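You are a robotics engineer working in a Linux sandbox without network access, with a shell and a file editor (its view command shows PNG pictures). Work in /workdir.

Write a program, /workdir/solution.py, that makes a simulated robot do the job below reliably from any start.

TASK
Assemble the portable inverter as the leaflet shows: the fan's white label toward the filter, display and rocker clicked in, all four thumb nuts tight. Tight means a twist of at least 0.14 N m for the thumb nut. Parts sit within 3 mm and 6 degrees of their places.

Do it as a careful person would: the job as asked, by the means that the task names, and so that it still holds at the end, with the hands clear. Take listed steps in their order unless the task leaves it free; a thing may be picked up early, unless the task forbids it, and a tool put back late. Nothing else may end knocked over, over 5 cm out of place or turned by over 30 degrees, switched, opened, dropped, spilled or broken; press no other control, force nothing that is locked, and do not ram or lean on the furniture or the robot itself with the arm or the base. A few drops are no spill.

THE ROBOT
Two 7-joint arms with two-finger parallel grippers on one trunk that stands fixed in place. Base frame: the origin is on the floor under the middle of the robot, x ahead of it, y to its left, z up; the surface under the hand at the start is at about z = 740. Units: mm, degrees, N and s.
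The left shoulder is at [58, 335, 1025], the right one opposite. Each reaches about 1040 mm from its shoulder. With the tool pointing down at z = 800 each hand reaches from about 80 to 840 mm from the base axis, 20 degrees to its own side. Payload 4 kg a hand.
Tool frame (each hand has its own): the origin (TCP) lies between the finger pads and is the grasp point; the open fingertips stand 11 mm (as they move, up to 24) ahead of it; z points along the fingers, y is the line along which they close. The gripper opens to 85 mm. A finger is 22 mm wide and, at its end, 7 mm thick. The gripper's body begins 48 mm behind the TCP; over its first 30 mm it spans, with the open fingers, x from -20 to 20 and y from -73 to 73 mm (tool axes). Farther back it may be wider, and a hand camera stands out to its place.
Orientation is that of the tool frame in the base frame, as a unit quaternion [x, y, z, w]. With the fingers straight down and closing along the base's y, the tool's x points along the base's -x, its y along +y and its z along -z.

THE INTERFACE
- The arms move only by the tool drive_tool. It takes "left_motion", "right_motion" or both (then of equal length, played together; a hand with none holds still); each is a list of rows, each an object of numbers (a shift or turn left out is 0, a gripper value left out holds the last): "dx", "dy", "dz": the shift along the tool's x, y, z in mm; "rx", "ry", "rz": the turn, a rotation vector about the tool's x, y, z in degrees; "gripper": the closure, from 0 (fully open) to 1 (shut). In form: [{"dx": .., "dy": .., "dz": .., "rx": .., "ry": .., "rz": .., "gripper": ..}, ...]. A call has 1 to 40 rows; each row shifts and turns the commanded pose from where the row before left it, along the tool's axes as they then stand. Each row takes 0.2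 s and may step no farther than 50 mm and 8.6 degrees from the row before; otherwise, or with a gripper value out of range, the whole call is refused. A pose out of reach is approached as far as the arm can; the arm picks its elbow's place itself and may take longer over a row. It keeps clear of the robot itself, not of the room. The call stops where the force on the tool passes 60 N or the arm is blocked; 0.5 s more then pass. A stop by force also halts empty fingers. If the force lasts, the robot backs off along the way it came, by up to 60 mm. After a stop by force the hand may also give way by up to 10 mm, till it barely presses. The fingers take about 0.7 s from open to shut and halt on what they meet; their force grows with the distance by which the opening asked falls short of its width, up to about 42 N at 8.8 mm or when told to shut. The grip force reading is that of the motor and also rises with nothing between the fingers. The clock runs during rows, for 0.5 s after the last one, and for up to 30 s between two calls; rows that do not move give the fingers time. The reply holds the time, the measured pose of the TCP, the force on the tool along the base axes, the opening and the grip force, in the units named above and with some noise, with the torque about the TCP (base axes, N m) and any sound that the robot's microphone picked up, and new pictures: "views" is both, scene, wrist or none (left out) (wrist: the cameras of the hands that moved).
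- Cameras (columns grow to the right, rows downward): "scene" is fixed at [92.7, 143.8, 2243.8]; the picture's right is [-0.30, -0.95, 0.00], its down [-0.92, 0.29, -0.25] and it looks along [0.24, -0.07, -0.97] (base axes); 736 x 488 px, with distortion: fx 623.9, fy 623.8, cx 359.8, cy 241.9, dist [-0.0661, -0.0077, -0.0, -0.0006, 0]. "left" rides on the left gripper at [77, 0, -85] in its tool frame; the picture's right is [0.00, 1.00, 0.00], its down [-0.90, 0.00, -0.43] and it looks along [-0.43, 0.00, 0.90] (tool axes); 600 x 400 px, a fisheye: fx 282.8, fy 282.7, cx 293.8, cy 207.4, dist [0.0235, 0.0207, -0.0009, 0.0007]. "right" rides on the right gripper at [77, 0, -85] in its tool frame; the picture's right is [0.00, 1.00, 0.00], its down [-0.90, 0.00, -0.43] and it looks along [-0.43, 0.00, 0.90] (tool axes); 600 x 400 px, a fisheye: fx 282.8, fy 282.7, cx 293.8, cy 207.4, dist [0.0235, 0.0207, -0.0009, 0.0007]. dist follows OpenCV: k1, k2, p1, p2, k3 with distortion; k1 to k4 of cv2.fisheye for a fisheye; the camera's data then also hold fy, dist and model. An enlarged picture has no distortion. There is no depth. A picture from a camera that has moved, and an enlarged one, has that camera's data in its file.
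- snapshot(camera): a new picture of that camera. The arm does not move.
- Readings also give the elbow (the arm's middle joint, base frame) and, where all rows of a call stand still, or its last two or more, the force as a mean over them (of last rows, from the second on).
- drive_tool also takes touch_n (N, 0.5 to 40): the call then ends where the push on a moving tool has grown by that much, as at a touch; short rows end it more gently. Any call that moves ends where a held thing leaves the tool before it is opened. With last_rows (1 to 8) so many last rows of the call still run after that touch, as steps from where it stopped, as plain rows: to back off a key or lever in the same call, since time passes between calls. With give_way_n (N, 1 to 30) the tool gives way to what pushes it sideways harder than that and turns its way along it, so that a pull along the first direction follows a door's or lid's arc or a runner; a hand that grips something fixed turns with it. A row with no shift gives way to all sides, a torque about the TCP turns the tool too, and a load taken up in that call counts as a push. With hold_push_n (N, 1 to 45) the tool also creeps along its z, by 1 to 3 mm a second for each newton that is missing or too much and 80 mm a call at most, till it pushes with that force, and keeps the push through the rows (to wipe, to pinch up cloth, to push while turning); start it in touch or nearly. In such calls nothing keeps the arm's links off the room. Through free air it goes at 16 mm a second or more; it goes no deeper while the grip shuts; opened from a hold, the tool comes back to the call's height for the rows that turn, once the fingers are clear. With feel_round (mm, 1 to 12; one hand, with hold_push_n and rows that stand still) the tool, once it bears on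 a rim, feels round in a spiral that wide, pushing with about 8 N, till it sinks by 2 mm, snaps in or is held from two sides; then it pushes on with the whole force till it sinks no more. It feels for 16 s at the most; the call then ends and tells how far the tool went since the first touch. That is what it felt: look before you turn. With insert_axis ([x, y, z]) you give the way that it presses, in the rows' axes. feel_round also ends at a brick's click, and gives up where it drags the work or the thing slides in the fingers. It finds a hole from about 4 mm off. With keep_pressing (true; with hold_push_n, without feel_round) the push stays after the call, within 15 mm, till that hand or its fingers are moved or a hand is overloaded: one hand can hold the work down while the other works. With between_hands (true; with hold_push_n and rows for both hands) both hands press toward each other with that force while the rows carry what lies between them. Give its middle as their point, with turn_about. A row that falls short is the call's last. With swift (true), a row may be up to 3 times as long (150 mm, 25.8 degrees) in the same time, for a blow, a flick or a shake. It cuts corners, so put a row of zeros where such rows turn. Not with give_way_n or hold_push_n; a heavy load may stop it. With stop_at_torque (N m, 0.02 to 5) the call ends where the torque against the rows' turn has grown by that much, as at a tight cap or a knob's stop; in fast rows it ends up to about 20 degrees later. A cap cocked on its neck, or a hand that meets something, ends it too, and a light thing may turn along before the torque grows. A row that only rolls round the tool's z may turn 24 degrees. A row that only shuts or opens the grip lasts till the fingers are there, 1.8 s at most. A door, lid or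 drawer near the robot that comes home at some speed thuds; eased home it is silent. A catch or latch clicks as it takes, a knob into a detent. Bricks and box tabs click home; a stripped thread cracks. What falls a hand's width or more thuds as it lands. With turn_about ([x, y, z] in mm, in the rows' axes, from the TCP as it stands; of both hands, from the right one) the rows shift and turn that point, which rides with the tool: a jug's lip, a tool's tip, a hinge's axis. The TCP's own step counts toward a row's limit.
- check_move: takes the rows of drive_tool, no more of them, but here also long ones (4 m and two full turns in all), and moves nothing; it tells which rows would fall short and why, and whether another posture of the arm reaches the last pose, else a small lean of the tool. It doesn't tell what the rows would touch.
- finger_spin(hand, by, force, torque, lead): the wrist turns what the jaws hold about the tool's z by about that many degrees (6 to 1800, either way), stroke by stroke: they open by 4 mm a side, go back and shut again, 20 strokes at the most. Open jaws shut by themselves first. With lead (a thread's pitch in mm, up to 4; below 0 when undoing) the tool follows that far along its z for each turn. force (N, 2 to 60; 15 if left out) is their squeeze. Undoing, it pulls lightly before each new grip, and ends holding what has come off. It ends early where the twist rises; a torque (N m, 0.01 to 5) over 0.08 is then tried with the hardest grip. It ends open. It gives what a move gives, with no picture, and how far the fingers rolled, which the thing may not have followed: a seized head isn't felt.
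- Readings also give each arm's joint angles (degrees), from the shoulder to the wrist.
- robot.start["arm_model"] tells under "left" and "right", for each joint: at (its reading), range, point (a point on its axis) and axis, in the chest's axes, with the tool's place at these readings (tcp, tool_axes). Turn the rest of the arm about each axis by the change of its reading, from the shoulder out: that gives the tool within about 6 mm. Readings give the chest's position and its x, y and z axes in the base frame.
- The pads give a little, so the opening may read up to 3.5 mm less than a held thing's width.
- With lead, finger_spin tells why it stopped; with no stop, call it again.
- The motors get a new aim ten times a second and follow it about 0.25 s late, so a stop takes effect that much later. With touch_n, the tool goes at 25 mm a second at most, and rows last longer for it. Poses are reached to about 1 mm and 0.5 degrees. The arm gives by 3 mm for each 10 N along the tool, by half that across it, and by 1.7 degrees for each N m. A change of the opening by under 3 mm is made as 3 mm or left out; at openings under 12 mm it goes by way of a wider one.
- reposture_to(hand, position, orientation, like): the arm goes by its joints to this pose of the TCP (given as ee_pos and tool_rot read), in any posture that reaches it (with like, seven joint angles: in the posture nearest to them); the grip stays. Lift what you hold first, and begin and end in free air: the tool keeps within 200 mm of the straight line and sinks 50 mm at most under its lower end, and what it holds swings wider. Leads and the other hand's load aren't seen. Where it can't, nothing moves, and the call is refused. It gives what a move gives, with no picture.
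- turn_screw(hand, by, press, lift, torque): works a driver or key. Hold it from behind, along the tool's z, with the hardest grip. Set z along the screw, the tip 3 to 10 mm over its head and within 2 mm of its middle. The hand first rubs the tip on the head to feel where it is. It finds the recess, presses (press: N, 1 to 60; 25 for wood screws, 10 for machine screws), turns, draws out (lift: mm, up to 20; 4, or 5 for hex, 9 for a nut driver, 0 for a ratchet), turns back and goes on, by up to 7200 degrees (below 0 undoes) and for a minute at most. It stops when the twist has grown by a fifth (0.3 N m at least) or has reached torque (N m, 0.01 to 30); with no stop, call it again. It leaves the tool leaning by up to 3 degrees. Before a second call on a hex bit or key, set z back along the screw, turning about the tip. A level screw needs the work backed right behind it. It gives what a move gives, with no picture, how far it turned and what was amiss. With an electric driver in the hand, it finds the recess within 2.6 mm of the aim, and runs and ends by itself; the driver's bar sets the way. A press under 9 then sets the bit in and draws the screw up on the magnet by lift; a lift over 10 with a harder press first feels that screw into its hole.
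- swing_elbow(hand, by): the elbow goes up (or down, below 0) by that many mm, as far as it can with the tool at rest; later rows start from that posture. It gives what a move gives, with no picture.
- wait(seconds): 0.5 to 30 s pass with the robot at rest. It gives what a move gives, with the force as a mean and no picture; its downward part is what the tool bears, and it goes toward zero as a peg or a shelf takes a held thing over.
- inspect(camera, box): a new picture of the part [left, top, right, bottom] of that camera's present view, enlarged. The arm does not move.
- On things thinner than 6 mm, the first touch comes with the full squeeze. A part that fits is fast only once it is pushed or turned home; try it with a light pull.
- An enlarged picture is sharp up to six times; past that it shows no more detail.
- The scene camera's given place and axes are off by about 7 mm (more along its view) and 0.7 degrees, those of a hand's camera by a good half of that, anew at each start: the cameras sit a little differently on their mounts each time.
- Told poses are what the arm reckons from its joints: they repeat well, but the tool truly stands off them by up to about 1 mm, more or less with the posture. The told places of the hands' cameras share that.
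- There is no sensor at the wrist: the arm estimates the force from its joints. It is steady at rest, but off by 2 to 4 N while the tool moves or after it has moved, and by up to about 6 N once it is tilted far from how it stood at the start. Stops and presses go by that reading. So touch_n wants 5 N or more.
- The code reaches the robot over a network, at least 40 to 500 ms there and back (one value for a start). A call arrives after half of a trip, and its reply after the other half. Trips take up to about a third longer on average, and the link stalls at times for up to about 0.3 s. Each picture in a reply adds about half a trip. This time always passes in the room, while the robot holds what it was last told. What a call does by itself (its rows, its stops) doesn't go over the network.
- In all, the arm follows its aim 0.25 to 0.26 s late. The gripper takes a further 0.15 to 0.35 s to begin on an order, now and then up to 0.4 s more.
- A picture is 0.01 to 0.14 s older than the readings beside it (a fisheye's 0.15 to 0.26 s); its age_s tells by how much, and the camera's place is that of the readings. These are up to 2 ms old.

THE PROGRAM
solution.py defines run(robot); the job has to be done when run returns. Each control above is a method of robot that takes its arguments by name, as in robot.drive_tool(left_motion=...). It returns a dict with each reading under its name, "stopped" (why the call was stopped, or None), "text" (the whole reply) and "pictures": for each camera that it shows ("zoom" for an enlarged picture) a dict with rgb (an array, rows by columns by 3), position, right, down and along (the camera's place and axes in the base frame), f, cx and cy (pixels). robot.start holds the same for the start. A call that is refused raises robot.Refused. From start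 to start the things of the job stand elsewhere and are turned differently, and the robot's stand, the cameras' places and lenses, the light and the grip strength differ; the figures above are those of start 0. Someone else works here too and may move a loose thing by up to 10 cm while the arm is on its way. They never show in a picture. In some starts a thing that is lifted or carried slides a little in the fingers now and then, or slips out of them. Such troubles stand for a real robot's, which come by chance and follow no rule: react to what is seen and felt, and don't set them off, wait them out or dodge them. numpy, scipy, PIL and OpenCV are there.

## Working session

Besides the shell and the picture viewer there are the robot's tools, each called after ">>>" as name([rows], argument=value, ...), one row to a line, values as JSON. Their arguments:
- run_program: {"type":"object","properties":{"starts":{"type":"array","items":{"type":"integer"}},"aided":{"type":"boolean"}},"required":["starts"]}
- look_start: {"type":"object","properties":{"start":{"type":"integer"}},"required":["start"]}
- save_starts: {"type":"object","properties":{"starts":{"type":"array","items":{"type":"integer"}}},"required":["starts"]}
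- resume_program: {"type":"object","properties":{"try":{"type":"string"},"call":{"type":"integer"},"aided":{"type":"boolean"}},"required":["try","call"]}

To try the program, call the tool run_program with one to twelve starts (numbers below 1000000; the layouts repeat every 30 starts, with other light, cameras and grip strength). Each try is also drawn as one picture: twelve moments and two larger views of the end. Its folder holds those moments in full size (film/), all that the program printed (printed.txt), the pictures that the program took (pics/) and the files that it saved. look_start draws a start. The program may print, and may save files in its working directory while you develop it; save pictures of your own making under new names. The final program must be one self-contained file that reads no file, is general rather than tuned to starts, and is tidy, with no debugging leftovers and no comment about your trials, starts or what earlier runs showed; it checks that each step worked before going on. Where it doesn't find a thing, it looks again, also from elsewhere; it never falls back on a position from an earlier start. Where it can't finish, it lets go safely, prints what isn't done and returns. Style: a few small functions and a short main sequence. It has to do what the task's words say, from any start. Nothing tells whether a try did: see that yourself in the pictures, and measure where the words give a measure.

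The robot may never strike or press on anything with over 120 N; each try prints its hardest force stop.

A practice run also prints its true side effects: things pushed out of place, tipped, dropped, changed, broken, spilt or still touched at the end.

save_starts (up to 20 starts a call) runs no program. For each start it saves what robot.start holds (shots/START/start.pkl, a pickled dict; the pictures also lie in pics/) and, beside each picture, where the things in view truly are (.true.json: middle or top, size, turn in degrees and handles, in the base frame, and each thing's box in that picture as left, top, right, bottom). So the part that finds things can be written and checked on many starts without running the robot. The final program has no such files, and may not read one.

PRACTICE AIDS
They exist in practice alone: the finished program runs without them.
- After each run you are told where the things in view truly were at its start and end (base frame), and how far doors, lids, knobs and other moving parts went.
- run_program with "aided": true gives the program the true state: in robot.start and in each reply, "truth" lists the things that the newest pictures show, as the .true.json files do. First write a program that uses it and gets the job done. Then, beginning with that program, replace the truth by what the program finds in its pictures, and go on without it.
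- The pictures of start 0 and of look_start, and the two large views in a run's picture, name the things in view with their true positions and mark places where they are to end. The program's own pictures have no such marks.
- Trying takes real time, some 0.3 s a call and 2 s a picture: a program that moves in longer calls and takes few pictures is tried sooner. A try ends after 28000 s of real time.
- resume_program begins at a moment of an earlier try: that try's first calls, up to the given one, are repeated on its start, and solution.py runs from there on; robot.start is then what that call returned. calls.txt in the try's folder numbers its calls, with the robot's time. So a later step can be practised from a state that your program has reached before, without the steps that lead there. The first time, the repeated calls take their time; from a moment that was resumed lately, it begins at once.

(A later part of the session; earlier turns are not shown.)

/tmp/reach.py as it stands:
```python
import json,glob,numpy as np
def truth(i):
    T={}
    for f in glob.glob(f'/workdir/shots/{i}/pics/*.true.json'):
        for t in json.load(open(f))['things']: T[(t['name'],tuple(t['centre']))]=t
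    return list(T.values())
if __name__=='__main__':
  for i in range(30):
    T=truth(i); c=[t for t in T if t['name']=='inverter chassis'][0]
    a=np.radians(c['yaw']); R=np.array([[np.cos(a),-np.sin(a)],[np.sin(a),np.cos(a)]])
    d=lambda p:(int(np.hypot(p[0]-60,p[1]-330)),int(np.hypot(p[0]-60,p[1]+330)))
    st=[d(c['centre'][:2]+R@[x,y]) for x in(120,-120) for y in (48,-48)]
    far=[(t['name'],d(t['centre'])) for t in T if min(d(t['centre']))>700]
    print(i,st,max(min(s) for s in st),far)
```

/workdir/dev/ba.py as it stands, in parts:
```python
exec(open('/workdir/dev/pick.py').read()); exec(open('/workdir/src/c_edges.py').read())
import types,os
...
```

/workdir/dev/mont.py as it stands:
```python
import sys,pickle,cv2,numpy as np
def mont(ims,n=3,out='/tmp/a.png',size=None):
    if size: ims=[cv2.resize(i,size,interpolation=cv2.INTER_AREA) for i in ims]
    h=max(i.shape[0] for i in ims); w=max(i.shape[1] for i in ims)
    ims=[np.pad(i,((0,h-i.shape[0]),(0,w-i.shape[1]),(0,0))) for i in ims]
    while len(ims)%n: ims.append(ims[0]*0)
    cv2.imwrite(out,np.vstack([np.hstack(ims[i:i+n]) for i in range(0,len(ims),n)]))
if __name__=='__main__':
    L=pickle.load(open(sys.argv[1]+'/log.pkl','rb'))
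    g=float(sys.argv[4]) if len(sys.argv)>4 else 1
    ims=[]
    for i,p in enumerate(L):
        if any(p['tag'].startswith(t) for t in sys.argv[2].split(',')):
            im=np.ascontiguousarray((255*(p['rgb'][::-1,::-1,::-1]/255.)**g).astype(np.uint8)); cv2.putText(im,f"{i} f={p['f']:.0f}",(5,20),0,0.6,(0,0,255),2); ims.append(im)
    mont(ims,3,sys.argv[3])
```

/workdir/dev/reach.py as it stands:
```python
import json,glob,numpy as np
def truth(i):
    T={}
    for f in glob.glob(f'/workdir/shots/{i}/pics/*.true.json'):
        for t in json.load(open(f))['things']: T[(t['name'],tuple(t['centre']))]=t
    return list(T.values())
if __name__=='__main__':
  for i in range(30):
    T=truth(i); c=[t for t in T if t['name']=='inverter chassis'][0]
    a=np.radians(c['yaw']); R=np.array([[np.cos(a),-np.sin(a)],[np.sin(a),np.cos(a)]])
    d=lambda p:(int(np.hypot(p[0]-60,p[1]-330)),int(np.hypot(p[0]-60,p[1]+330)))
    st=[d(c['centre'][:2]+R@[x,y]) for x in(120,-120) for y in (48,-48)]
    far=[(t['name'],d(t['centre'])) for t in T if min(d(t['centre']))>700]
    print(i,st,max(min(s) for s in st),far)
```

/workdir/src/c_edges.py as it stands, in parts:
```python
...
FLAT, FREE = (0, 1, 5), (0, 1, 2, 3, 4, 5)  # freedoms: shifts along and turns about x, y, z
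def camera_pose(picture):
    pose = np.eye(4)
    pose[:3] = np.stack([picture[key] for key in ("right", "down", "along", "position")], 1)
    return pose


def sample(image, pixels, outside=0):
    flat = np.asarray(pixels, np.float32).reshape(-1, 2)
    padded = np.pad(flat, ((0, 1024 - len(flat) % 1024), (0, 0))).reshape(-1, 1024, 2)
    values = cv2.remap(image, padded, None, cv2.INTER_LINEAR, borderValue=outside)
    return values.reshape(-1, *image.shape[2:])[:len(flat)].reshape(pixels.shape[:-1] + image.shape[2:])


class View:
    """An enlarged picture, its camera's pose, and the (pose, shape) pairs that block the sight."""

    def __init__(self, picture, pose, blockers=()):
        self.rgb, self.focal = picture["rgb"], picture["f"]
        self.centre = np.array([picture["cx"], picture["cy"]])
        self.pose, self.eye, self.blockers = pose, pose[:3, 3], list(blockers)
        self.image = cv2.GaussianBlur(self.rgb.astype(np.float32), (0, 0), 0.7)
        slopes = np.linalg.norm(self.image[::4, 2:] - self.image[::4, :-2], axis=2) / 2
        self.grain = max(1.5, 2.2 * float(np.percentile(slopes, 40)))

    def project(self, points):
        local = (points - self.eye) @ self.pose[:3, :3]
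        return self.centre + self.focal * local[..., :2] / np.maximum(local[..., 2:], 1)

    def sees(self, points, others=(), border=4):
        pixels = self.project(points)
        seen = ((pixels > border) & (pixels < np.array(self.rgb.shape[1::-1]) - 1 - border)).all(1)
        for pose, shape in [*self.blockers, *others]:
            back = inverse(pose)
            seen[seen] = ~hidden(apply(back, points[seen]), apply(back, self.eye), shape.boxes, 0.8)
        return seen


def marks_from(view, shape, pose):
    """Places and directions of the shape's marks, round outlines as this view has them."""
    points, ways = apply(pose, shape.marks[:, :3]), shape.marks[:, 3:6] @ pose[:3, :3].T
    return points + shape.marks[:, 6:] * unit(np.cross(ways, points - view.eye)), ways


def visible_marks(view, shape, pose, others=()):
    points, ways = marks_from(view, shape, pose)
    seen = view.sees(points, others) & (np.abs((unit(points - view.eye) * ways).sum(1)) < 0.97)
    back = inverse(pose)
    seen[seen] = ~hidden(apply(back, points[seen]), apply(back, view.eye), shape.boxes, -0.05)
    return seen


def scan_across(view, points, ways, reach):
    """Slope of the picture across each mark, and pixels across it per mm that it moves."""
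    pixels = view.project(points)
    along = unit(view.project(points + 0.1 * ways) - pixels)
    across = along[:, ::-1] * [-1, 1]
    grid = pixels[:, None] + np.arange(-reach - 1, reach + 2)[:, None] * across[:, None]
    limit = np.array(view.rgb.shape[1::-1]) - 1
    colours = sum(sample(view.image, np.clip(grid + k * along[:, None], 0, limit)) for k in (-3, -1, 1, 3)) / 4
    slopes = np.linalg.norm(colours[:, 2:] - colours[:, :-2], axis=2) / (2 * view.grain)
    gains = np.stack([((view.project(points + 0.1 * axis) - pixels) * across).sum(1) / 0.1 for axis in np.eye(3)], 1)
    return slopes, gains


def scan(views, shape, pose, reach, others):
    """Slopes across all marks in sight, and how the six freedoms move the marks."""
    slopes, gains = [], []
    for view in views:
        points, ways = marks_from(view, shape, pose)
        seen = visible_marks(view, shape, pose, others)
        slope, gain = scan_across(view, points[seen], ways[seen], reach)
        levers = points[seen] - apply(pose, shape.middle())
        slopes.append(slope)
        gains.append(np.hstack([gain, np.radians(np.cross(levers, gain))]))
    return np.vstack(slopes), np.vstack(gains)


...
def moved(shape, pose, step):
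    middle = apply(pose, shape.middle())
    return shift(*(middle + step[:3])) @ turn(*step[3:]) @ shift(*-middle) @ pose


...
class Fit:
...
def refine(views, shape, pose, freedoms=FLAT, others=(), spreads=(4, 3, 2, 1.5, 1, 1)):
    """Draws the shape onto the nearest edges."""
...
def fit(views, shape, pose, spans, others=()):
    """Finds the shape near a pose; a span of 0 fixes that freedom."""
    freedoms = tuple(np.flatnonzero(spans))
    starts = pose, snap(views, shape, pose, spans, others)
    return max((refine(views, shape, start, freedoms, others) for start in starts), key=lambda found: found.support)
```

View /tmp/a.png

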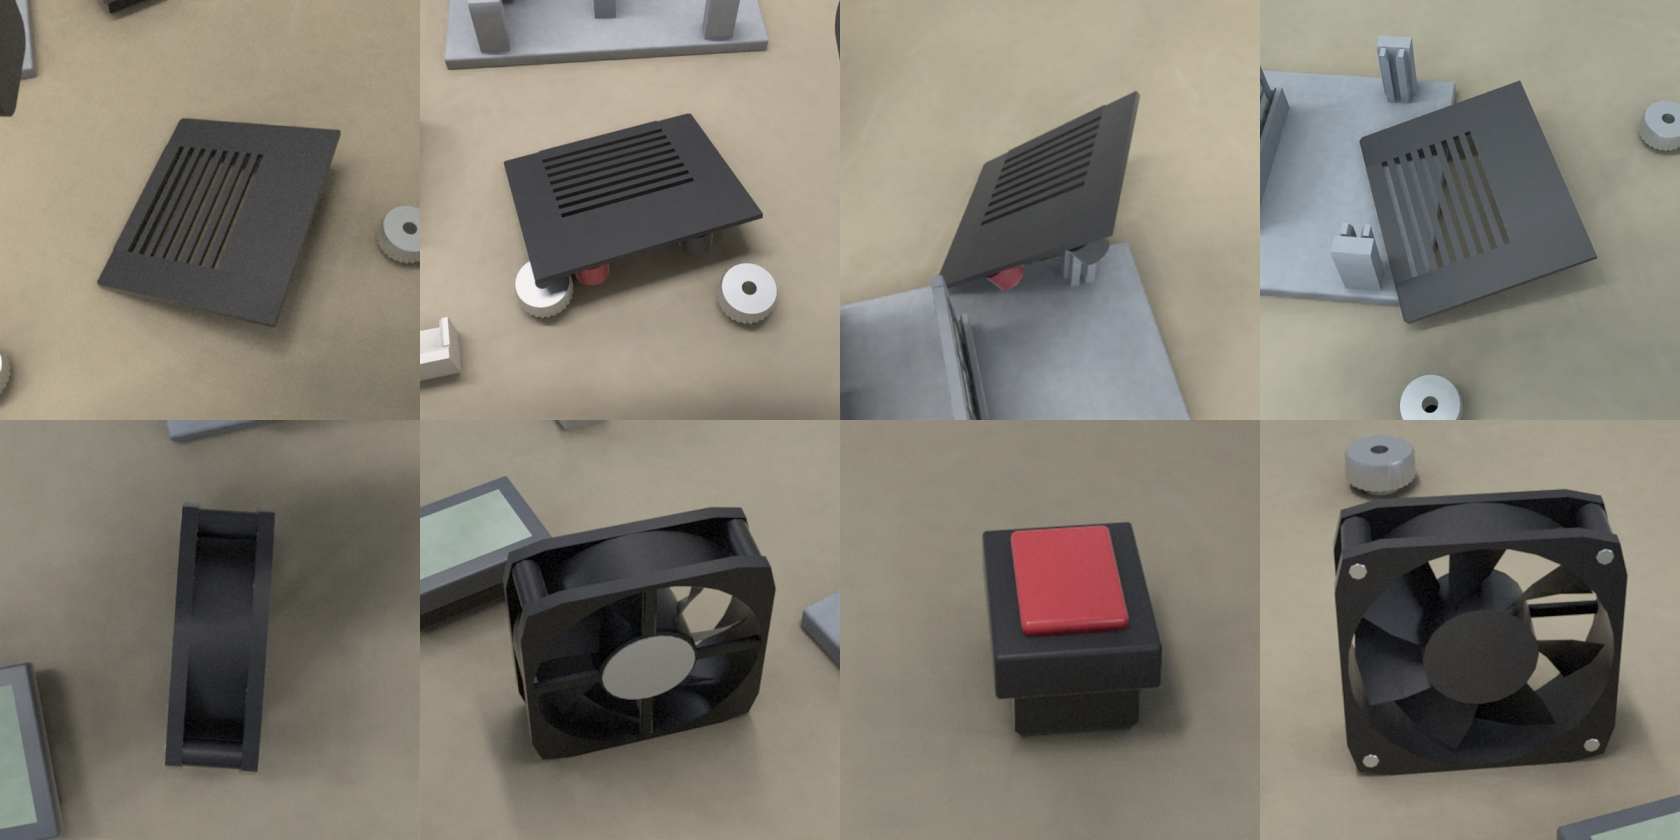

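```bash
cd /workdir && cat > src/a_geometry.py <<'E'
"""Assembles the portable inverter. Units: mm, degrees, N; poses are 4x4 matrices."""
import copy
import functools
import itertools
import math
from dataclasses import dataclass

import cv2
import numpy as np
from scipy import ndimage
from scipy.spatial.transform import Rotation

TABLE_Z = 740.0
SIDES = (1, -1)


class Trouble(Exception):
    """A step did not work out."""


# ---------------------------------------------------------------- geometry

def shift(x=0.0, y=0.0, z=0.0):
    pose = np.eye(4)
    pose[:3, 3] = x, y, z
    return pose


def turn(x=0.0, y=0.0, z=0.0):
    """The pose of a rotation vector."""
    pose = np.eye(4)
    pose[:3, :3] = cv2.Rodrigues(np.radians([x, y, z]))[0]
    return pose


def inverse(pose):
    return np.linalg.inv(pose)


def apply(pose, points):
    return np.asarray(points, float) @ pose[:3, :3].T + pose[:3, 3]


def unit(vectors):
    return vectors / (np.linalg.norm(vectors, axis=-1, keepdims=True) + 1e-12)


def span(half, middle=0.0):
    return middle - half, middle + half


def rotation_of(pose):
    return Rotation.from_matrix(pose[:3, :3]).as_rotvec(degrees=True)


def heading(vector):
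    return math.degrees(math.atan2(vector[1], vector[0]))


def arccos(value):
    return math.degrees(math.acos(min(1.0, max(-1.0, value))))


def apart(a, b):
    """Distance and angle between two poses."""
    return np.linalg.norm(a[:3, 3] - b[:3, 3]), arccos((np.sum(a[:3, :3] * b[:3, :3]) - 1) / 2)


class Shape:
    """A thing in its own frame: coloured boxes, the lines that a camera sees, and where to grip it."""

    def __init__(self, spacing=3.0, colour=""):
        self.spacing, self.colour = spacing, colour
        self.boxes, self.colours = np.zeros((0, 2, 3)), []
        self.marks = np.zeros((0, 7))  # point, direction, radius of a round outline
        self.pinches = []
        self.symmetries = [np.eye(4)]
        self.rests = [np.eye(4)]  # the ways it can lie on the table

    def line(self, start, end, radius=0.0):
        start, end = np.array(start, float), np.array(end, float)
        count = max(1, round(2.2 * np.sqrt(np.linalg.norm(end - start) / self.spacing)))
        marks = [[*(start + (end - start) * (i + 0.8) / (count + 0.6)), *unit(end - start), radius]
                 for i in range(count)]
        self.marks = np.vstack([self.marks, marks])

    def outline(self, corners):
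        for start, end in zip(corners, corners[1:] + corners[:1]):
            self.line(start, end)

    def frame(self, xs, ys, zs):
        """The edges of a box, or of a rectangle or line where ranges are single numbers."""
        corners = list(itertools.product(*map(np.atleast_1d, (xs, ys, zs))))
        for start, end in itertools.combinations(corners, 2):
            if np.count_nonzero(np.subtract(start, end)) == 1:
                self.line(start, end)

    def ring(self, centre, radius, axis=2):
        u, v = np.delete(np.eye(3), axis, 0)
        angles = np.linspace(0, 2 * np.pi, round(10 * np.sqrt(radius / self.spacing)), endpoint=False)
        marks = [[*(centre + radius * (c * u + s * v)), *(c * v - s * u), 0]
                 for c, s in zip(np.cos(angles), np.sin(angles))]
        self.marks = np.vstack([self.marks, marks])

    def solid(self, xs, ys, zs, colour=None):
        self.boxes = np.vstack([self.boxes, [np.sort([xs, ys, zs]).T]])
        self.colours = self.colours + [self.colour if colour is None else colour]
        self.corners = np.array([corner for box in self.boxes for corner in itertools.product(*box.T)])
        self.middle = (self.corners.min(0) + self.corners.max(0)) / 2
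        self.radius = np.linalg.norm(self.corners - self.middle, axis=1).max()

    def box(self, xs, ys, zs, colour=None):
        self.solid(xs, ys, zs, colour)
        self.frame(xs, ys, zs)

    def rod(self, start, end, radius, colour=None):
        self.line(start, end, radius)
        self.line(start, end, -radius)
        pad = 0.8 * radius * np.equal(start, end)
        self.solid(*zip(np.minimum(start, end) - pad, np.maximum(start, end) + pad), colour)

    def joined(self, other, pose):
        """A copy that also has the other shape's boxes, at a pose square to its axes."""
        whole = copy.copy(self)
        for box, colour in zip(other.boxes, other.colours):
            whole.solid(*apply(pose, box).T, colour)
        return whole

    def lying(self, rest, x=0.0, y=0.0, yaw=0.0):
        """Its pose on the table, with its middle over a point."""
        pose = rest @ shift(*-self.middle)
        return shift(x, y, TABLE_Z - apply(pose, self.corners)[:, 2].min()) @ turn(z=yaw) @ pose


def entries(starts, ends, boxes, margin=0.0):
    """At what share of its length each ray enters each box grown by the margin; inf if never."""
    starts = np.reshape(starts, (-1, 1, 3))
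    rays = np.reshape(ends, (-1, 1, 3)) - starts + 1e-9
    low, high = (boxes[:, 0] - margin - starts) / rays, (boxes[:, 1] + margin - starts) / rays
    enter, leave = np.minimum(low, high).max(2), np.maximum(low, high).min(2)
    return np.where((enter < leave) & (leave > 0), enter, np.inf)


def hidden(points, eye, pose, shape, margin):
    """Which points have the shape between them and the eye."""
    off_ray = np.linalg.norm(np.cross(unit(points - eye), apply(pose, shape.middle) - eye), axis=1)
    near, back = off_ray < shape.radius + 1, inverse(pose)
    near[near] = (entries(apply(back, points[near]), apply(back, eye), shape.boxes, margin) < 1).any(1)
    return near


def gap(pose, shape, others, enough=40.0):
    """The least clearance, up to enough, between a shape and other (pose, shape) pairs."""
    least, back = enough, inverse(pose)
    for other_pose, other in others:
        relative = back @ other_pose
        if math.dist(apply(relative, other.middle), shape.middle) - shape.radius - other.radius > least:
            continue
        turned = relative[:3, :3].T
        axes = np.vstack([np.eye(3), turned, np.cross(np.eye(3)[:, None], turned).reshape(9, 3)])
        axes = unit(axes[np.abs(axes).max(1) > 1e-3]).T
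        between = np.abs((shape.boxes.mean(1) @ axes)[:, None] - apply(relative, other.boxes.mean(1)) @ axes)
        widths = (np.ptp(shape.boxes, 1) @ np.abs(axes))[:, None] + np.ptp(other.boxes, 1) @ np.abs(turned @ axes)
        least = min(least, (between - widths / 2).max(2).min())
    return least


E
cat > src/b_models.py <<'E'
# ---------------------------------------------------------------- the parts and the hand

STUD_X, STUD_Y = 119.38, 49.66
FLOOR_Z = 5.7  # top of the chassis' base plate
HALF_TURN = [np.eye(4), turn(z=180)]


@dataclass
class Pinch:
    """Pads close along an axis on a point, and their tips pass that point by the depth."""
    point: tuple
    axis: int
    width: float
    depth: float
    cost: float = 0.0


def stud_shape():
    shape = Shape(0.3)
    shape.rod((0, 0, 85), (0, 0, 90), 2.47)
    shape.ring((0, 0, 92), 1.4)
    return shape


def chassis_shape():
    shape = Shape(3)
    shape.box(span(131), span(55.76), (2.44, FLOOR_Z), "light")
    shape.solid(span(128), span(53), (0, 2.44))
    for a, b in itertools.product(SIDES, SIDES):
        post = a * 112.34, a * 126.44
        shape.box(post, (b * 45.16, b * 53.17), (FLOOR_Z, 80))
        shape.solid(post, (b * 46, b * 52.46), (80, 82))
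        shape.frame(post, (b * 46, b * 52.46), 82)
        for outer, inner, top in ((114.33, 117.85, 116.45), (124.43, 120.93, 122.32)):
            shape.solid((a * outer, a * inner), (b * 40.62, b * 45.16), (FLOOR_Z, 82))
            shape.frame((a * outer, a * top), (b * 40.62, b * 45.16), 82)
            shape.frame(a * outer, b * 40.62, (FLOOR_Z, 76))
        shape.rod((a * STUD_X, b * STUD_Y, 82), (a * STUD_X, b * STUD_Y, 91), 2.47)
        shape.ring((a * STUD_X, b * STUD_Y, 92), 1.4)
        peg = a * 60.19 - 8.03, b * 36.62
        shape.rod((*peg, FLOOR_Z), (*peg, 10.6), 2.47)
        shape.ring((*peg, 12.63), 1.21)
    shape.frame((83.51, 117.15), span(32.85), (FLOOR_Z, 19.7))
    shape.frame((85.82, 106.84), span(30.61), FLOOR_Z)
    shape.frame((85.05, 107.49), span(31.3), 19.7)
    for xs in ((83.51, 85.4), (107.2, 109.6), (115.3, 117.15)):
        shape.solid(xs, span(32.85), (FLOOR_Z, 19.7), "dark")
    for b in SIDES:
        shape.solid((83.51, 117.15), (b * 31, b * 32.85), (FLOOR_Z, 19.7), "dark")
    return shape


def rail_shape():
    shape = Shape(1.5, "pale")
    shape.box(span(88.2), span(8.1), (0, 7.78))
    shape.solid(span(88.2), (2.56, 8.1), (0, 13))
    shape.solid(span(88.2), (4.49, 8.1), (0, 17.75))
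    shape.frame(span(88.2), (4.49, 8.1), 17.75)
    shape.frame(span(84.6), 2.56, 7.78)
    for a in SIDES:
        shape.frame(span(2.83, a * 60.17), span(2.83, -2.53), 7.78)
        shape.solid((a * 84.6, a * 88.2), span(8.1), (0, 13))
        shape.solid((a * 86.41, a * 88.2), span(8.1), (0, 17.75))
        shape.frame((a * 86.41, a * 88.2), (-8.1, 2.56), 17.75)
        shape.frame(a * 88.2, span(8.1), (7.78, 17.75))
    shape.pinches = [Pinch((x, 0, 6), 1, 16.2, 4, abs(x) / 8) for x in (0, 25, -25, 50, -50)]
    shape.rests += [turn(x=-90), turn(x=135)]
    return shape


def fan_shape():
    shape = Shape(2.5, "dark")
    corner = [(30, 20.1), (28.1, 27.6), (27.6, 28.1), (20.1, 30)]
    for x in (10, 6.46, -6.46, -10):
        shape.outline([apply(shift(z=30) @ turn(x=angle), (x, y, z)) for angle in (0, 90, 180, 270) for y, z in corner])
    for a, (y, z) in itertools.product(SIDES, corner[::3] + corner[1:2]):
        shape.solid((a * 6.46, a * 10), span(y), span(z, 30))
    shape.solid(span(9), span(27), span(27, 30))
    shape.solid((9, 10.4), span(7), span(7, 30), "label")
    shape.solid((-9, -10.1), span(7), span(7, 30), "black")
    shape.ring((10.5, 0, 30), 10.6, 0)
    for a, b in itertools.product(SIDES, SIDES):
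        shape.ring((-10, 25 * a, 30 + 25 * b), 1.74, 0)
    shape.pinches = [Pinch((0, 0, 52), 0, 20, 8), Pinch((-1, 0, 42), 1, 60, 8, 2)]
    shape.rests += [turn(y=90), turn(y=-90)]
    return shape


def filter_shape():
    shape = Shape(2, "dull")
    shape.box(span(1.9), span(30), (0, 60))
    for a in SIDES:
        shape.frame(a * 1.9, span(26), span(26, 30))
        for bar in (-9.9, -8.1, 8.1, 9.9):
            shape.frame(a * 1.9, bar, (5, 55))
            shape.frame(a * 1.9, span(25), 30 + bar)
    shape.pinches = [Pinch((0, 0, 56), 0, 3.8, 3)]
    shape.symmetries = HALF_TURN
    shape.rests = [turn(y=90)]
    return shape


def board_shape():
    shape = Shape(2)
    shape.box(span(84), span(41), (2.53, 4.13), "green")
    shape.solid(span(78), span(30), (0, 2.53))
    shape.box((0.58, 44.48), (-4.07, 10.05), (12, 47.8), "yellow")
    shape.solid((6, 39), (-11, 17), (4, 38))
    shape.box((-10.93, 55.04), (-41.04, -19.26), (28.1, 48), "pale")
    shape.solid((-10.93, 55.04), (-24, -19.26), (4, 28.1))
    shape.box((-78.74, -54.29), (-14.35, -4.68), (5, 25.2), "red")
    shape.solid((-80, -60), (-3, 31), (4, 39))
    for x, y, top, radius in ((-4, 31.06, 39.1, 6.8), (65.7, 17.5, 30, 5.9), (67.2, 0, 30, 5.9)):
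        shape.ring((x, y, top), radius)
        shape.rod((x, y, 5), (x, y, top), radius + 1)
    shape.pinches = [Pinch((14, -15.5, 44), 1, 51.1, 4.5)]
    return shape


def plate_shape():
    shape = Shape(1.5, "dark")
    shape.box(span(1.25), span(44.6), (0, 75.8))
    shape.pinches = [Pinch((0, 0, 69), 0, 2.5, 7)] + [Pinch((0, y, 37.9), 2, 75.8, 4, 1 + abs(y) / 20) for y in (0, 22, -22)]
    shape.pinches += [Pinch((0, b * 38, 34), 0, 2.5, 6, 1) for b in SIDES] + [Pinch((0, 0, 6), 0, 2.5, 6, 1)]
    return shape


def outlet_shape():
    shape = plate_shape()
    shape.box((-4.9, -1.25), span(22.9), (14, 58.4), "label")
    shape.box((1.25, 10.6), span(18.44), (19.2, 55.3))
    for y, z in ((0, 44.7), (9.55, 32.6), (-9.55, 32.6)):
        shape.ring((-4.9, y, z), 2.6, 0)
    shape.rests = [turn(y=90), turn(y=-90)]
    return shape


def louvre_shape():
    shape = plate_shape()
    for b, colour in ((1, "dark"), (-1, "red")):
        shape.rod((1.25, b * 22.08, 62.3), (19.3, b * 22.08, 62.3), 7.08, colour)
        shape.ring((19.36, b * 22.08, 62.3), 5.6, 0)
    shape.spacing = 12
    for a, slit in itertools.product(SIDES, range(8)):
        shape.frame(a * 1.25, span(28), span(1.24, 8.39 + 5.42 * slit))
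    shape.pinches += [Pinch((12.5, 0, 62.3), 1, 58.3, 7)]
    shape.pinches += [Pinch((12.5, b * 22.08, 62.3), axis, 14.1, 7, 3) for b in SIDES for axis in (1, 2)]
    shape.rests = [turn(y=-90), turn(y=74)]
    shape.rests += [turn(y=lean) @ turn(x=roll) for lean in (-40, 0, 40) for roll in (0, 90, 180, 270)]
    return shape


def cover_shape():
    shape = Shape(1.5, "blue")
    for xs, ys in (((-131.3, -100.58), span(14)), ((-59.93, 70.41), span(14)), ((90, 131.3), span(14)),
                   (span(131.3), (13.31, 55.9)), (span(131.3), (-13.31, -55.9))):
        shape.solid(xs, ys, (75.44, 77.44))
    shape.frame(span(131.3), span(55.9), 77.44)
    shape.frame((-100.58, -59.93), span(13.31), 77.44)
    shape.frame((70.41, 90), span(13.31), 77.44)
    for b in SIDES:
        shape.box(span(131.3), (b * 53.93, b * 55.9), (0, 77.4))
        shape.box((b * 36.9, b * 47.5), span(6.8), (77.44, 98), "dark")
        for a in SIDES:
            shape.frame(span(3.13, a * 119.33), span(3.13, b * 49.63), 77.44)
    shape.box(span(47.7), span(7.8), (98, 108), "dark")
    shape.pinches = [Pinch((0, 0, 103), 1, 15.6, 11)]
    return shape


def module_shape(bezel, body, face, top, colour):
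    """The display or the rocker: a body under a bezel, with a coloured face."""
    shape = Shape(0.7, "dull")
    shape.box(span(bezel), span(15.9), (11.1, 18.8))
    shape.box(span(body), span(13), (2.3, 11.1), "dark")
    shape.solid(span(body - 1), span(12), (0, 2.3))
    shape.solid(span(face[0]), span(face[1]), (18, top), colour)
    shape.frame(span(face[0]), span(face[1]), top)
    shape.pinches = [Pinch((0, 0, 15), 1, 31.8, 3), Pinch((0, 0, 15), 0, 2 * bezel, 3)]
    shape.symmetries = HALF_TURN
    shape.rests += [turn(x=180), turn(x=78), turn(y=78)]
    return shape


def nut_shape():
    shape = Shape(0.4, "pale")
    for x, y in ((10.3, 4), (7.8, 7.8), (4, 10.3)):
        shape.solid(span(x), span(y), (3, 12.9))
    shape.solid(span(5), span(5), (0, 3))
    shape.ring((0, 0, 13), 10.25)
    shape.ring((0, 0, 13), 2.82)
    shape.line((0, 0, 4), (0, 0, 11), 11.06)
    shape.line((0, 0, 4), (0, 0, 11), -11.06)
    shape.pinches = [Pinch((0, 0, 8), 1, 22, 5)]
    shape.symmetries = [turn(z=yaw) for yaw in range(0, 360, 30)]
    shape.rests += [turn(x=90)]
    return shape


def stand_shape():
    shape = Shape(4)
    shape.box(span(80.1), span(55.9), (0, 7), "grey")
    for a, b in itertools.product(SIDES, SIDES):
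        shape.box(span(7, a * 55.1), (b * 46, b * 53.1), (7, 37))
        for c in SIDES:
            shape.solid((a * 55.1 + c * 1.6, a * 55.1 + c * 5), (b * 40.56, b * 46), (7, 37))
    shape.box(span(5.38), span(33.8), (7, 20.9))
    return shape


def tip_z(opening):
    """How far the fingertips stand ahead of the TCP."""
    return math.sqrt(57.5 ** 2 - (opening / 2 - 5.6) ** 2) - 33.2


@functools.cache
def finger_shape(opening):
    shape, inner, tip = Shape(0.5), opening / 2, tip_z(opening)
    for b in SIDES:
        shape.solid(span(11), (b * inner, b * (inner + 7.2)), (tip - 37.5, tip))
        shape.solid(span(7.5), (b * inner, b * (inner + 14)), (tip - 38, tip - 6))
        shape.solid(span(20), (b * inner, b * (inner + 33)), (tip - 58, tip - 37))
    shape.solid(span(20), span(max(50, inner + 31)), (-95, tip - 58))
    shape.solid(span(20), span(69), (-100, -52))
    return shape


@functools.cache
def hand_shape(opening):
    """Fingers, body, cameras and wrist, the latter with some room around them."""
    shape = copy.copy(finger_shape(opening))
    shape.solid(span(41), span(41), (-150, -58))
    shape.solid((-57, 70), span(20), (-120, -74))
    shape.solid((60, 106), span(21), (-116, -70))
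    shape.solid((-48, 87), span(52), (-200, -130))
    shape.solid(span(50), span(50), (-360, -150))
    return shape


def pad_shape():
    """The lines that a hand's camera sees on its own open fingers."""
    shape = Shape(0.5)
    for b in SIDES:
        shape.solid(span(11), (b * 42.75, b * 49.4), (-26.45, 9))
        for y in (42.75, 44.35, 49.4):
            shape.frame(11, b * y, (-26.45, 5))
        shape.frame(-11, b * 42.75, (-18, 5))
        shape.frame(11, (b * 44.35, b * 49.4), -26.45)
        shape.frame(10, (b * 43.25, b * 48.9), 9.1)
    return shape


E
python - <<'E'
s=open('/workdir/src/c_edges.py').read()
a=s.index('class View:'); b=s.index('def marks_from')
s=s[:a]+'''class View:
    """An enlarged picture, its camera's pose, and the (pose, shape) pairs that block the sight."""

    def __init__(self, picture, pose, blockers=(), table_tint=None):
        self.focal, self.centre = picture["f"], np.array([picture["cx"], picture["cy"]])
        self.pose, self.table_tint = pose, table_tint
        self.image = cv2.GaussianBlur(np.asarray(picture["rgb"], np.float32), (0, 0), 0.7)
        slopes = np.linalg.norm(self.image[::4, 2:] - self.image[::4, :-2], axis=2) / 2
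        self.grain = max(1.5, 2.2 * float(np.percentile(slopes, 40)))
        self.open = np.pad(np.ones_like(self.image[4:-4, 4:-4, 0]), 4)
        for blocker_pose, shape in blockers:
            for corners in apply(blocker_pose, shape.corners).reshape(-1, 8, 3):
                if ((corners - self.eye) @ pose[:3, 2]).min() > 1:
                    cv2.fillConvexPoly(self.open, cv2.convexHull(self.project(corners).astype(np.int32)), 0)

    @property
    def eye(self):
        return self.pose[:3, 3]

    @functools.cached_property
    def tints(self):
        """Brightness, red against blue, and green against both, as logarithms."""
        mix = np.float32([[1 / 3, 1 / 3, 1 / 3], [1, 0, -1], [-0.5, 1, -0.5]])
        return np.log(cv2.GaussianBlur(self.image, (0, 0), 0.8) + 6) @ mix.T

    def project(self, points):
        local = (points - self.eye) @ self.pose[:3, :3]
        return self.centre + self.focal * local[..., :2] / np.maximum(local[..., 2:], 1)

    def sees(self, points, others=()):
        seen = sample(self.open, self.project(points)) > 0.99
        for pose, shape in others:
            seen[seen] = ~hidden(points[seen], self.eye, pose, shape, 0.5)
        return seen


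'''+s[b:]
s=s.replace('''    back = inverse(pose)
    seen[seen] = ~hidden(apply(back, points[seen]), apply(back, view.eye), shape.boxes, -0.05)''','''    seen[seen] = ~hidden(points[seen], view.eye, pose, shape, -0.05)''').replace('shape.middle()','shape.middle')
open('/workdir/src/c_edges.py','w').write(s)
E
cat > src/d_find.py <<'E'
# ---------------------------------------------------------------- finding things

ANY = (-9, 9)
NEUTRAL = ((-0.5, -0.12), (-0.12, 0.01))
COLOURS = {  # ranges of the three tints, less those of the table
    "table": ((-0.75, 0.45), (-0.09, 0.13), (-0.045, 0.045)),
    "light": ((0.1, 9), *NEUTRAL),
    "pale": ((-0.55, 9), (-0.5, -0.1), (-0.12, 0.0)),
    "grey": ((-0.55, 0.3), (-0.5, -0.22), (-0.12, 0.0)),
    "dull": ((-9, 0.15), *NEUTRAL),
    "dark": ((-9, -0.35), (-0.55, -0.05), (-0.14, 0.04)),
    "black": ((-9, -0.7), ANY, ANY),
    "label": ((-0.6, 9), ANY, ANY),
    "blue": (ANY, (-9, -0.6), ANY),
    "mint": ((-0.4, 9), (-0.36, -0.12), (0.0, 0.16)),
    "green": (ANY, (-0.9, 0.0), (0.04, 9)),
    "yellow": (ANY, (0.25, 9), (0.08, 9)),
    "red": (ANY, (0.0, 9), (-9, -0.16)),
}
CELL = 3.0
GRID = np.stack(np.meshgrid(np.arange(200, 1000, CELL), np.arange(-720, 780, CELL), indexing="ij"), -1)


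def looks(view, colour, pixels):
    """From 0 to 1, how well these pixels match a colour."""
    tints = sample(view.tints, pixels) - view.table_tint
    low, high = np.float32(COLOURS[colour]).T
    inside = np.clip(0.5 + np.minimum(tints - low, high - tints) / np.float32([0.25, 0.06, 0.03]), 0, 1)
    return inside[..., 0] * inside[..., 1] * inside[..., 2]


def table_tint(views):
    """The tints of the bare table, the commonest warm colour in the views."""
    tints = np.vstack([view.tints[::5, ::5].reshape(-1, 3) for view in views])
    tints = tints[(tints[:, 0] > 4) & (np.abs(tints[:, 1] - 0.25) < 0.45) & (np.abs(tints[:, 2]) < 0.15)]
    warm = tints[:, 1] > np.percentile(tints[:, 1], 85) - 0.07
    return np.median(tints[warm], axis=0)


def first_hits(shape, pose, starts, ends):
    """For rays that meet the shape: which rays, where, and on what colour."""
    shares = entries(apply(inverse(pose), starts), apply(inverse(pose), ends), shape.boxes)
    hit = np.isfinite(shares.min(1))
    points = (starts + (ends - starts) * np.where(hit, shares.min(1), 0)[:, None])[hit]
    return hit, points, np.array(shape.colours)[shares.argmin(1)[hit]]


def likeness(views, shape, pose, others=()):
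    """From 0 to 1, how well the views show the shape's colours at this pose."""
    steps = np.linspace(-shape.radius, shape.radius, 36)
    fan_out = np.stack(np.meshgrid(steps, steps), -1).reshape(-1, 2)
    matches = {}
    for view in views:
        ends = apply(pose, shape.middle) + fan_out @ view.pose[:3, :2].T
        _, points, colours = first_hits(shape, pose, view.eye, ends)
        seen = view.sees(points, others)
        for colour in set(colours[seen]) - {""}:
            matches.setdefault(colour, []).extend(looks(view, colour, view.project(points[seen & (colours == colour)])))
    weights = [min(len(values), 15) * len(values) ** 0.25 for values in matches.values()]
    return np.average([np.mean(values) for values in matches.values()], weights=weights) if matches else 0.0


def top_pattern(shape, rest):
    """Weighted (point, colour) samples of a lying shape and the table round it, as seen from above."""
    steps, pitch = np.linspace(-shape.radius - 9, shape.radius + 9, 90, retstep=True)
    plane = np.stack(np.meshgrid(steps, steps, TABLE_Z), -1).reshape(-1, 3)
    hit, points, colours = first_hits(shape, shape.lying(rest), plane + (0, 0, 300), plane)
    outside = ndimage.distance_transform_edt(~hit.reshape(90, 90)).ravel() * pitch
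    groups = {colour: points[colours == colour] for colour in sorted(set(colours) - {""})}
    shares = {colour: len(group) ** 0.3 for colour, group in groups.items()}
    groups["table"], shares["table"] = plane[(outside > 4) & (outside < 9)], 0.7 * sum(shares.values())
    pattern = []
    for colour, group in groups.items():
        chosen = np.random.default_rng(0).permutation(group)[:30]
        pattern += [(point, colour, shares[colour] / sum(shares.values()) / len(chosen)) for point in chosen]
    return pattern


class Survey:
    """Views of the table, laid out as maps of how much each cell looks like a colour at a height."""

    def __init__(self, views):
        self.views = views
        self.bare = self.layer("table", TABLE_Z)[0]

    def layer(self, colour, z):
        """The best and the mean match over the views that show each cell."""
        points = np.dstack([GRID, np.full(GRID.shape[:2], z)])
        best, total, count = np.zeros((3, *GRID.shape[:2]), np.float32)
        for view in self.views:
            pixels = view.project(points)
            seen = sample(view.open, pixels)
            match = seen * looks(view, colour, pixels)
            best, total, count = np.maximum(best, match), total + match, count + seen
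        return best, total / np.maximum(count, 1)

    def guesses(self, shape, rest, taken, count):
        """The likeliest poses for the shape, lying that way outside the taken cells."""
        border = int(shape.radius * 1.5 / CELL) + 6

        @functools.cache
        def layer(colour, z):
            match = self.bare if colour == "table" else sum(self.layer(colour, z)) / 2 * (1 - 0.7 * self.bare)
            return np.pad(np.where(taken, np.float32(0.6 * (colour == "table")), match), border)

        pattern, (rows, columns) = top_pattern(shape, rest), self.bare.shape
        scores, yaws = np.zeros((2, rows, columns), np.float32)
        for yaw in np.linspace(0, 360, 4 * int(4 + shape.radius / 9), endpoint=False):
            score, turned = np.zeros_like(scores), turn(z=yaw)
            for point, colour, weight in pattern:
                i, j = np.rint(apply(turned, point)[:2] / CELL).astype(int) + border
                score += np.float32(weight) * layer(colour, 8 * round(point[2] / 8))[i:i + rows, j:j + columns]
            yaws[score > scores] = yaw
            scores = np.maximum(scores, score)
        for _ in range(count):
            peak = np.unravel_index(scores.argmax(), scores.shape)
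            if scores[peak] > 0.5:
                yield scores[peak], shape.lying(rest, *GRID[peak], yaws[peak])
            scores[np.linalg.norm(GRID - GRID[peak], axis=2) < 20] = 0


def best_views(views, shape, pose, count=3):
    """The views that show most of the shape, the nearer ones first."""
    corners = apply(pose, shape.corners)
    merits = [view.sees(corners).mean() ** 2 / math.dist(view.eye, corners.mean(0)) for view in views]
    return [views[i] for i in np.argsort(merits)[::-1][:count] if merits[i] > 0] or views[:1]


def recognise(views, shape, pose, spans, others=()):
    """Fits the shape near a pose, either way round; the support also counts its colours."""
    views, fits = best_views(views, shape, pose), []
    for yaw in (0, 180):
        found = fit(views, shape, moved(shape, pose, np.array([0, 0, 0, 0, 0, yaw])), spans, others)
        fits.append(Fit(found.pose, found.support * likeness(views, shape, found.pose, others)))
    return max(fits, key=lambda found: found.support)


def footprint(pairs, grown=0):
    """The cells under these (pose, shape) pairs."""
    cells = np.zeros(GRID.shape[:2], np.uint8)
    for pose, shape in pairs:
        corners = (apply(pose, shape.corners)[:, :2] - GRID[0, 0]) / CELL
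        cv2.fillConvexPoly(cells, cv2.convexHull(np.rint(corners[:, ::-1]).astype(np.int32)), 1)
    return ndimage.maximum_filter(cells, 2 * round(grown / CELL) + 1) > 0


E
cat > dev/lib.py <<'E'
import sys,glob,pickle,time,os,json
sys.path.insert(0,'/workdir/dev')
exec(compile(''.join(open(f).read() for f in sorted(glob.glob('/workdir/src/*.py'))),'/workdir/solution.py','exec'))
from mont import mont
from reach import truth
np.set_printoptions(precision=2,suppress=True,linewidth=200)
def P6(x): return shift(*x[:3])@turn(*x[3:])
def V6(T): return np.r_[T[:3,3],rotation_of(T)]
def overlay(view,items,g=0.7,others=()):
    im=np.ascontiguousarray((255*(view.image[...,::-1]/255)**g).astype('u1'))
    for k,(pose,shape) in enumerate(items):
        P,W=marks_from(view,shape,pose); s=visible_marks(view,shape,pose,others)
        a=view.project(P[s]); t=unit(view.project(P[s]+0.1*W[s])-a)
        for u,v in zip(a,t): cv2.line(im,tuple(((u-2.5*v)*16).astype(int)),tuple(((u+2.5*v)*16).astype(int)),[(0,0,255),(0,255,0),(255,0,255),(0,255,255)][k%4],1,cv2.LINE_AA,4)
    return np.ascontiguousarray(im[::-1,::-1])
NAMES={'inverter chassis':'chassis','board rail':'rail','tested circuit board':'board','case fan':'fan','air filter':'filter','louvred end plate':'louvre','outlet end plate':'outlet','inverter cover':'cover','thumb nut':'nut','display module':'display','power rocker':'rocker','plate stand':'stand'}
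E
cat > /tmp/t.py <<'E'
exec(open('/workdir/dev/lib.py').read())
SH=dict(chassis=chassis_shape(),cover=cover_shape(),board=board_shape(),stand=stand_shape().joined(outlet_shape(),shift(-55.1,0,7)).joined(filter_shape(),shift(z=7)),rail=rail_shape(),louvre=louvre_shape(),fan=fan_shape(),display=module_shape(22.85,20,(18.07,11.06),19.2,'mint'),rocker=module_shape(12.45,9.45,(8,12),21.7,'red'),nut=nut_shape())
ims=[]
for r in map(int,sys.argv[1:]):
    L=[p for p in pickle.load(open(f'/workdir/runs/006_start{r}/log.pkl','rb')) if p['tag']=='survey']
    V=[View(p,camera_pose(p),[(p['tool'],finger_shape(85))]) for p in L]
    for vs in (V[:3],V[3:]):
        t=table_tint(vs)
        for v in vs: v.table_tint=t
    S=Survey(V); known=[]; T=truth(r)
    for n,sh in SH.items():
      for k in range({'rail':2,'nut':4}.get(n,1)):
        t0=time.time(); out=[]
        for rest in sh.rests[:2 if n=='louvre' else 1]:
            gs=list(S.guesses(sh,rest,footprint(known),2)); t1=time.time()
            for sc,g in gs:
                f=recognise(V,sh,g,(8,8,8,12,12,10) if n=='louvre' else (8,8,0,0,0,300/sh.radius),known); out.append((f.support,sc,f.pose))
        out.sort(key=lambda o:-o[0])
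        if not out: print(n,'none'); continue
        P=out[0][2]; known.append((P,sh)); c=apply(P,sh.middle)
        t=min([t for t in T if NAMES[t['name']]==n],key=lambda t:np.hypot(*(c-t['centre'])[:2]))
        print(r,n,(c-t['centre'])[:2].round(),round((heading(P[:,0])-t['yaw'])%360),np.array([o[:2] for o in out]).ravel(),'%.1f %.1f'%(t1-t0,time.time()-t1))
    ims+=[overlay(V[1],known),overlay(V[3],known)]
mont(ims,2)
E
python /tmp/t.py 6 26
```

```text
Traceback (most recent call last):
  File "/tmp/t.py", line 17, in <module>
    f=recognise(V,sh,g,(8,8,8,12,12,10) if n=='louvre' else (8,8,0,0,0,300/sh.radius),known); out.append((f.support,sc,f.pose))
  File "/workdir/solution.py", line 712, in recognise
  File "/workdir/solution.py", line 577, in fit
  File "/workdir/solution.py", line 555, in snap
  File "/workdir/solution.py", line 507, in scan
  File "/workdir/solution.py", line 494, in scan_across
AttributeError: 'View' object has no attribute 'rgb'
```

```bash
cd /workdir && sed -i 's/view.rgb.shape/view.image.shape/' src/c_edges.py && python /tmp/t.py 6 26
```

```text
6 chassis [ -4. -10.] 0 [0.44 0.92 0.25 0.82] 0.5 1.4
6 cover [-1.  2.] 359 [0.46 0.76 0.27 0.67] 0.5 0.8
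6 board [-4.  2.] 90 [0.53 0.84 0.36 0.7 ] 0.6 0.7
6 stand [ -8. -10.] 360 [0.54 0.9  0.27 0.8 ] 0.7 0.6
6 rail [-5. -6.] 360 [0.69 0.93 0.6  0.9 ] 0.3 0.6
6 rail [-4. -0.] 360 [0.6  0.9  0.6  0.85] 0.3 0.5
6 louvre [-8. -8.] 1 [0.72 0.98 0.42 0.83 0.22 0.87 0.19 0.73] 1.1 0.5
6 fan [-9. -6.] 359 [0.41 0.85 0.22 0.74] 0.2 0.5
6 display [ -9. -10.] 359 [0.39 0.83 0.35 0.61] 0.2 0.5
6 rocker [ 1. -8.] 2 [0.27 0.67 0.04 0.51] 0.2 0.5
6 nut [ -8. -10.] 229 [0.56 0.96 0.3  0.92] 0.1 0.3
6 nut [329.  38.] 348 [0.44 0.9  0.3  0.92] 0.1 0.4
6 nut [363.  40.] 199 [0.51 0.82 0.3  0.92] 0.1 0.3
6 nut [388.  39.] 190 [0.5  0.85 0.3  0.92] 0.1 0.3
26 chassis [2. 1.] 1 [0.61 0.94 0.27 0.81] 0.5 1.4
26 cover [3. 1.] 360 [0.54 0.69 0.26 0.67] 0.5 0.7
26 board [-1.  2.] 90 [0.38 0.74 0.19 0.64] 0.6 0.6
26 stand [0. 0.] 1 [0.57 0.81 0.25 0.77] 0.7 0.6
26 rail [2. 2.] 1 [0.6  0.95 0.36 0.87] 0.3 0.6
26 rail [ 84. 120.] 179 [0.49 0.8  0.46 0.79] 0.3 0.4
26 louvre [ 3. -1.] 357 [0.72 0.8  0.37 0.76 0.24 0.67 0.22 0.69] 1.0 0.4
26 fan [ 0. -0.] 1 [0.62 0.92 0.36 0.8 ] 0.2 0.4
26 display [ 3. -2.] 181 [0.51 0.89 0.24 0.56] 0.2 0.3
26 rocker [-0. -1.] 180 [0.37 0.74 0.04 0.5 ] 0.2 0.4
26 nut [ 3. -1.] 335 [0.65 0.91 0.48 0.92] 0.1 0.3
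26 nut [276.  36.] 255 [0.48 0.92 0.45 0.85] 0.1 0.3
26 nut [ 73. 265.] 192 [0.51 0.84 0.45 0.85] 0.1 0.4
26 nut [-32. 205.] 359 [0.47 0.83 0.45 0.85] 0.1 0.4
```

```bash
cd /workdir && sed -i 's/^from scipy import ndimage/from scipy import ndimage, optimize/' src/a_geometry.py && cat >> src/c_edges.py <<'E'


def mount_error(pad_views, tool, views, shape, guess):
    """How a hand's camera is off its told place, judged by the pads and by a thing on the table."""
    pads = pad_shape()
    seen_pads = refine(pad_views, pads, fit(pad_views, pads, tool, (8, 8, 8, 0, 0, 1.5)).pose, FREE)
    seen = [refine([view], shape, fit([view], shape, guess, (20, 20, 10, 0, 0, 3)).pose, FREE) for view in views]

    def pose_of(values):
        return shift(*values[:3]) @ turn(*values[3:6])

    def miss(view, error, marks, true_pose, seen_pose):
        told_pose = view.pose @ inverse(view.pose @ error) @ true_pose
        return (view.project(apply(told_pose, marks)) - view.project(apply(seen_pose, marks))).ravel() / view.focal

    def misses(values):
        error, pose = pose_of(values), guess @ shift(*values[6:8]) @ turn(z=values[8])
        return np.hstack([miss(pad_views[0], error, pads.marks[:, :3], tool, seen_pads.pose) / 2,
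                          *(miss(view, error, shape.marks[::8, :3], pose, found.pose) for view, found in zip(views, seen))])

    result = optimize.least_squares(misses, np.zeros(9))
    mount_error.info=[round(f.support,2) for f in [seen_pads,*seen]],np.round(result.fun.std()*1000,2)  #DEV
    if min(found.support for found in [seen_pads, *seen]) < 0.25 or result.fun.std() > 0.002:
        raise Trouble("the camera's place is not clear")
    return pose_of(result.x)


E
cat > /tmp/u.py <<'E'
exec(open('/workdir/dev/lib.py').read())
L=pickle.load(open('/workdir/runs/007_start3/log.pkl','rb')); m3=pickle.load(open('dev/mount3.pkl','rb')); sh=chassis_shape()
for h in('left','right'):
    F=[p for p in L if p['tag']=='finger' and p['hand']==h][:2]; C=[p for p in L if p['tag']=='chassis' and p['hand']==h]
    for idx in ([0],[1],[3],[5],[0,2],[1,4],[2,5],[3,6],[0,3,5],range(7)):
        e=mount_error([View(p,camera_pose(p)) for p in F],F[0]['tool'],[View(C[i],camera_pose(C[i]),[(C[i]['tool'],finger_shape(85))]) for i in idx],sh,shift(535,-64,740)@turn(z=-68))
        print(h,list(idx),V6(e)-m3[h],mount_error.info)
ims=[]
for r in (6,17,21,26):
    L=pickle.load(open(f'/workdir/runs/006_start{r}/log.pkl','rb'))
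    for h in('left','right'):
        F=[p for p in L if p['tag']=='finger' and p['hand']==h]; f=fit([View(p,camera_pose(p)) for p in F],pad_shape(),F[0]['tool'],(8,8,8,0,0,1.5)); print(r,h,round(f.support,2),V6(inverse(F[0]['tool'])@f.pose))
    V=[View(p,camera_pose(p),[(p['tool'],finger_shape(85))]) for p in L if p['tag']=='survey']
    for vs in (V[:3],V[3:]):
        t=table_tint(vs)
        for v in vs: v.table_tint=t
    S=Survey(V); a,b=S.layer('table',740); ims.append((np.dstack([b,a,a])*255).astype('u1')[::-1,::-1])
mont(ims,2)
E
python /tmp/u.py
```

```text
left [0] [-0.02  0.14  0.24 -0.04  0.06 -0.13] ([0.91, 0.87], np.float64(0.09))
left [1] [-0.16  0.06  0.27 -0.09  0.13 -0.15] ([0.91, 0.82], np.float64(0.1))
left [3] [ 0.01  0.11  0.26 -0.06  0.05 -0.13] ([0.91, 0.86], np.float64(0.11))
left [5] [-0.    0.27  0.23  0.03  0.05 -0.13] ([0.91, 0.85], np.float64(0.02))
left [0, 2] [ 0.13  0.22  0.16  0.02 -0.01 -0.11] ([0.91, 0.87, 0.85], np.float64(0.2))
left [1, 4] [ 0.17  0.22  0.12  0.03 -0.02 -0.08] ([0.91, 0.82, 0.86], np.float64(0.29))
left [2, 5] [ 0.09  0.3   0.14  0.07  0.01 -0.11] ([0.91, 0.85, 0.85], np.float64(0.19))
left [3, 6] [ 0.22  0.22  0.1   0.04 -0.05 -0.09] ([0.91, 0.86, 0.88], np.float64(0.3))
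left [0, 3, 5] [ 0.18  0.28  0.07  0.08 -0.03 -0.09] ([0.91, 0.87, 0.86, 0.85], np.float64(0.32))
left [0, 1, 2, 3, 4, 5, 6] [ 0.15  0.17  0.02  0.03 -0.02 -0.08] ([0.91, 0.87, 0.82, 0.85, 0.86, 0.86, 0.85, 0.88], np.float64(0.46))
right [0] [-0.08  0.2   0.07 -0.05  0.03  0.02] ([0.91, 0.88], np.float64(0.03))
right [1] [-0.05  0.15  0.07 -0.08  0.01  0.02] ([0.91, 0.86], np.float64(0.09))
right [3] [ 0.09  0.4   0.08  0.06 -0.05  0.04] ([0.91, 0.8], np.float64(0.18))
right [5] [-0.12  0.29  0.04  0.    0.04  0.01] ([0.91, 0.87], np.float64(0.05))
right [0, 2] [-0.04  0.32  0.04  0.02  0.01  0.02] ([0.91, 0.88, 0.81], np.float64(0.1))
right [1, 4] [-0.17  0.33 -0.05  0.04  0.07 -0.  ] ([0.91, 0.86, 0.84], np.float64(0.25))
right [2, 5] [-0.09  0.35 -0.    0.04  0.03  0.01] ([0.91, 0.81, 0.87], np.float64(0.13))
right [3, 6] [ 0.07  0.41  0.01  0.08 -0.04  0.03] ([0.91, 0.8, 0.81], np.float64(0.23))
right [0, 3, 5] [-0.04  0.38 -0.01  0.07  0.01  0.02] ([0.91, 0.88, 0.8, 0.87], np.float64(0.28))
right [0, 1, 2, 3, 4, 5, 6] [-0.05  0.29 -0.03  0.04  0.02 -0.01] ([0.91, 0.88, 0.86, 0.81, 0.8, 0.84, 0.87, 0.81], np.float64(0.46))
6 left 0.54 [ 3.42  0.28  9.09  0.03 -0.   -0.16]
6 right 0.76 [ 5.79 -7.05 -0.85 -0.01  0.    0.08]
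17 left 0.82 [ 0.72 -1.34  6.61 -0.17 -0.    0.96]
17 right 0.83 [-1.27  0.39  2.96 -0.04  0.    0.24]
21 left 0.65 [-3.11  2.1   4.45 -0.04 -0.    0.24]
21 right 0.76 [-1.1  -0.38 -1.25  0.08 -0.   -0.43]
26 left 0.52 [ 2.67 -0.19  8.96  0.03  0.   -0.17]
26 right 0.89 [-2.43 -1.38 -1.58  0.14 -0.   -0.82]
```

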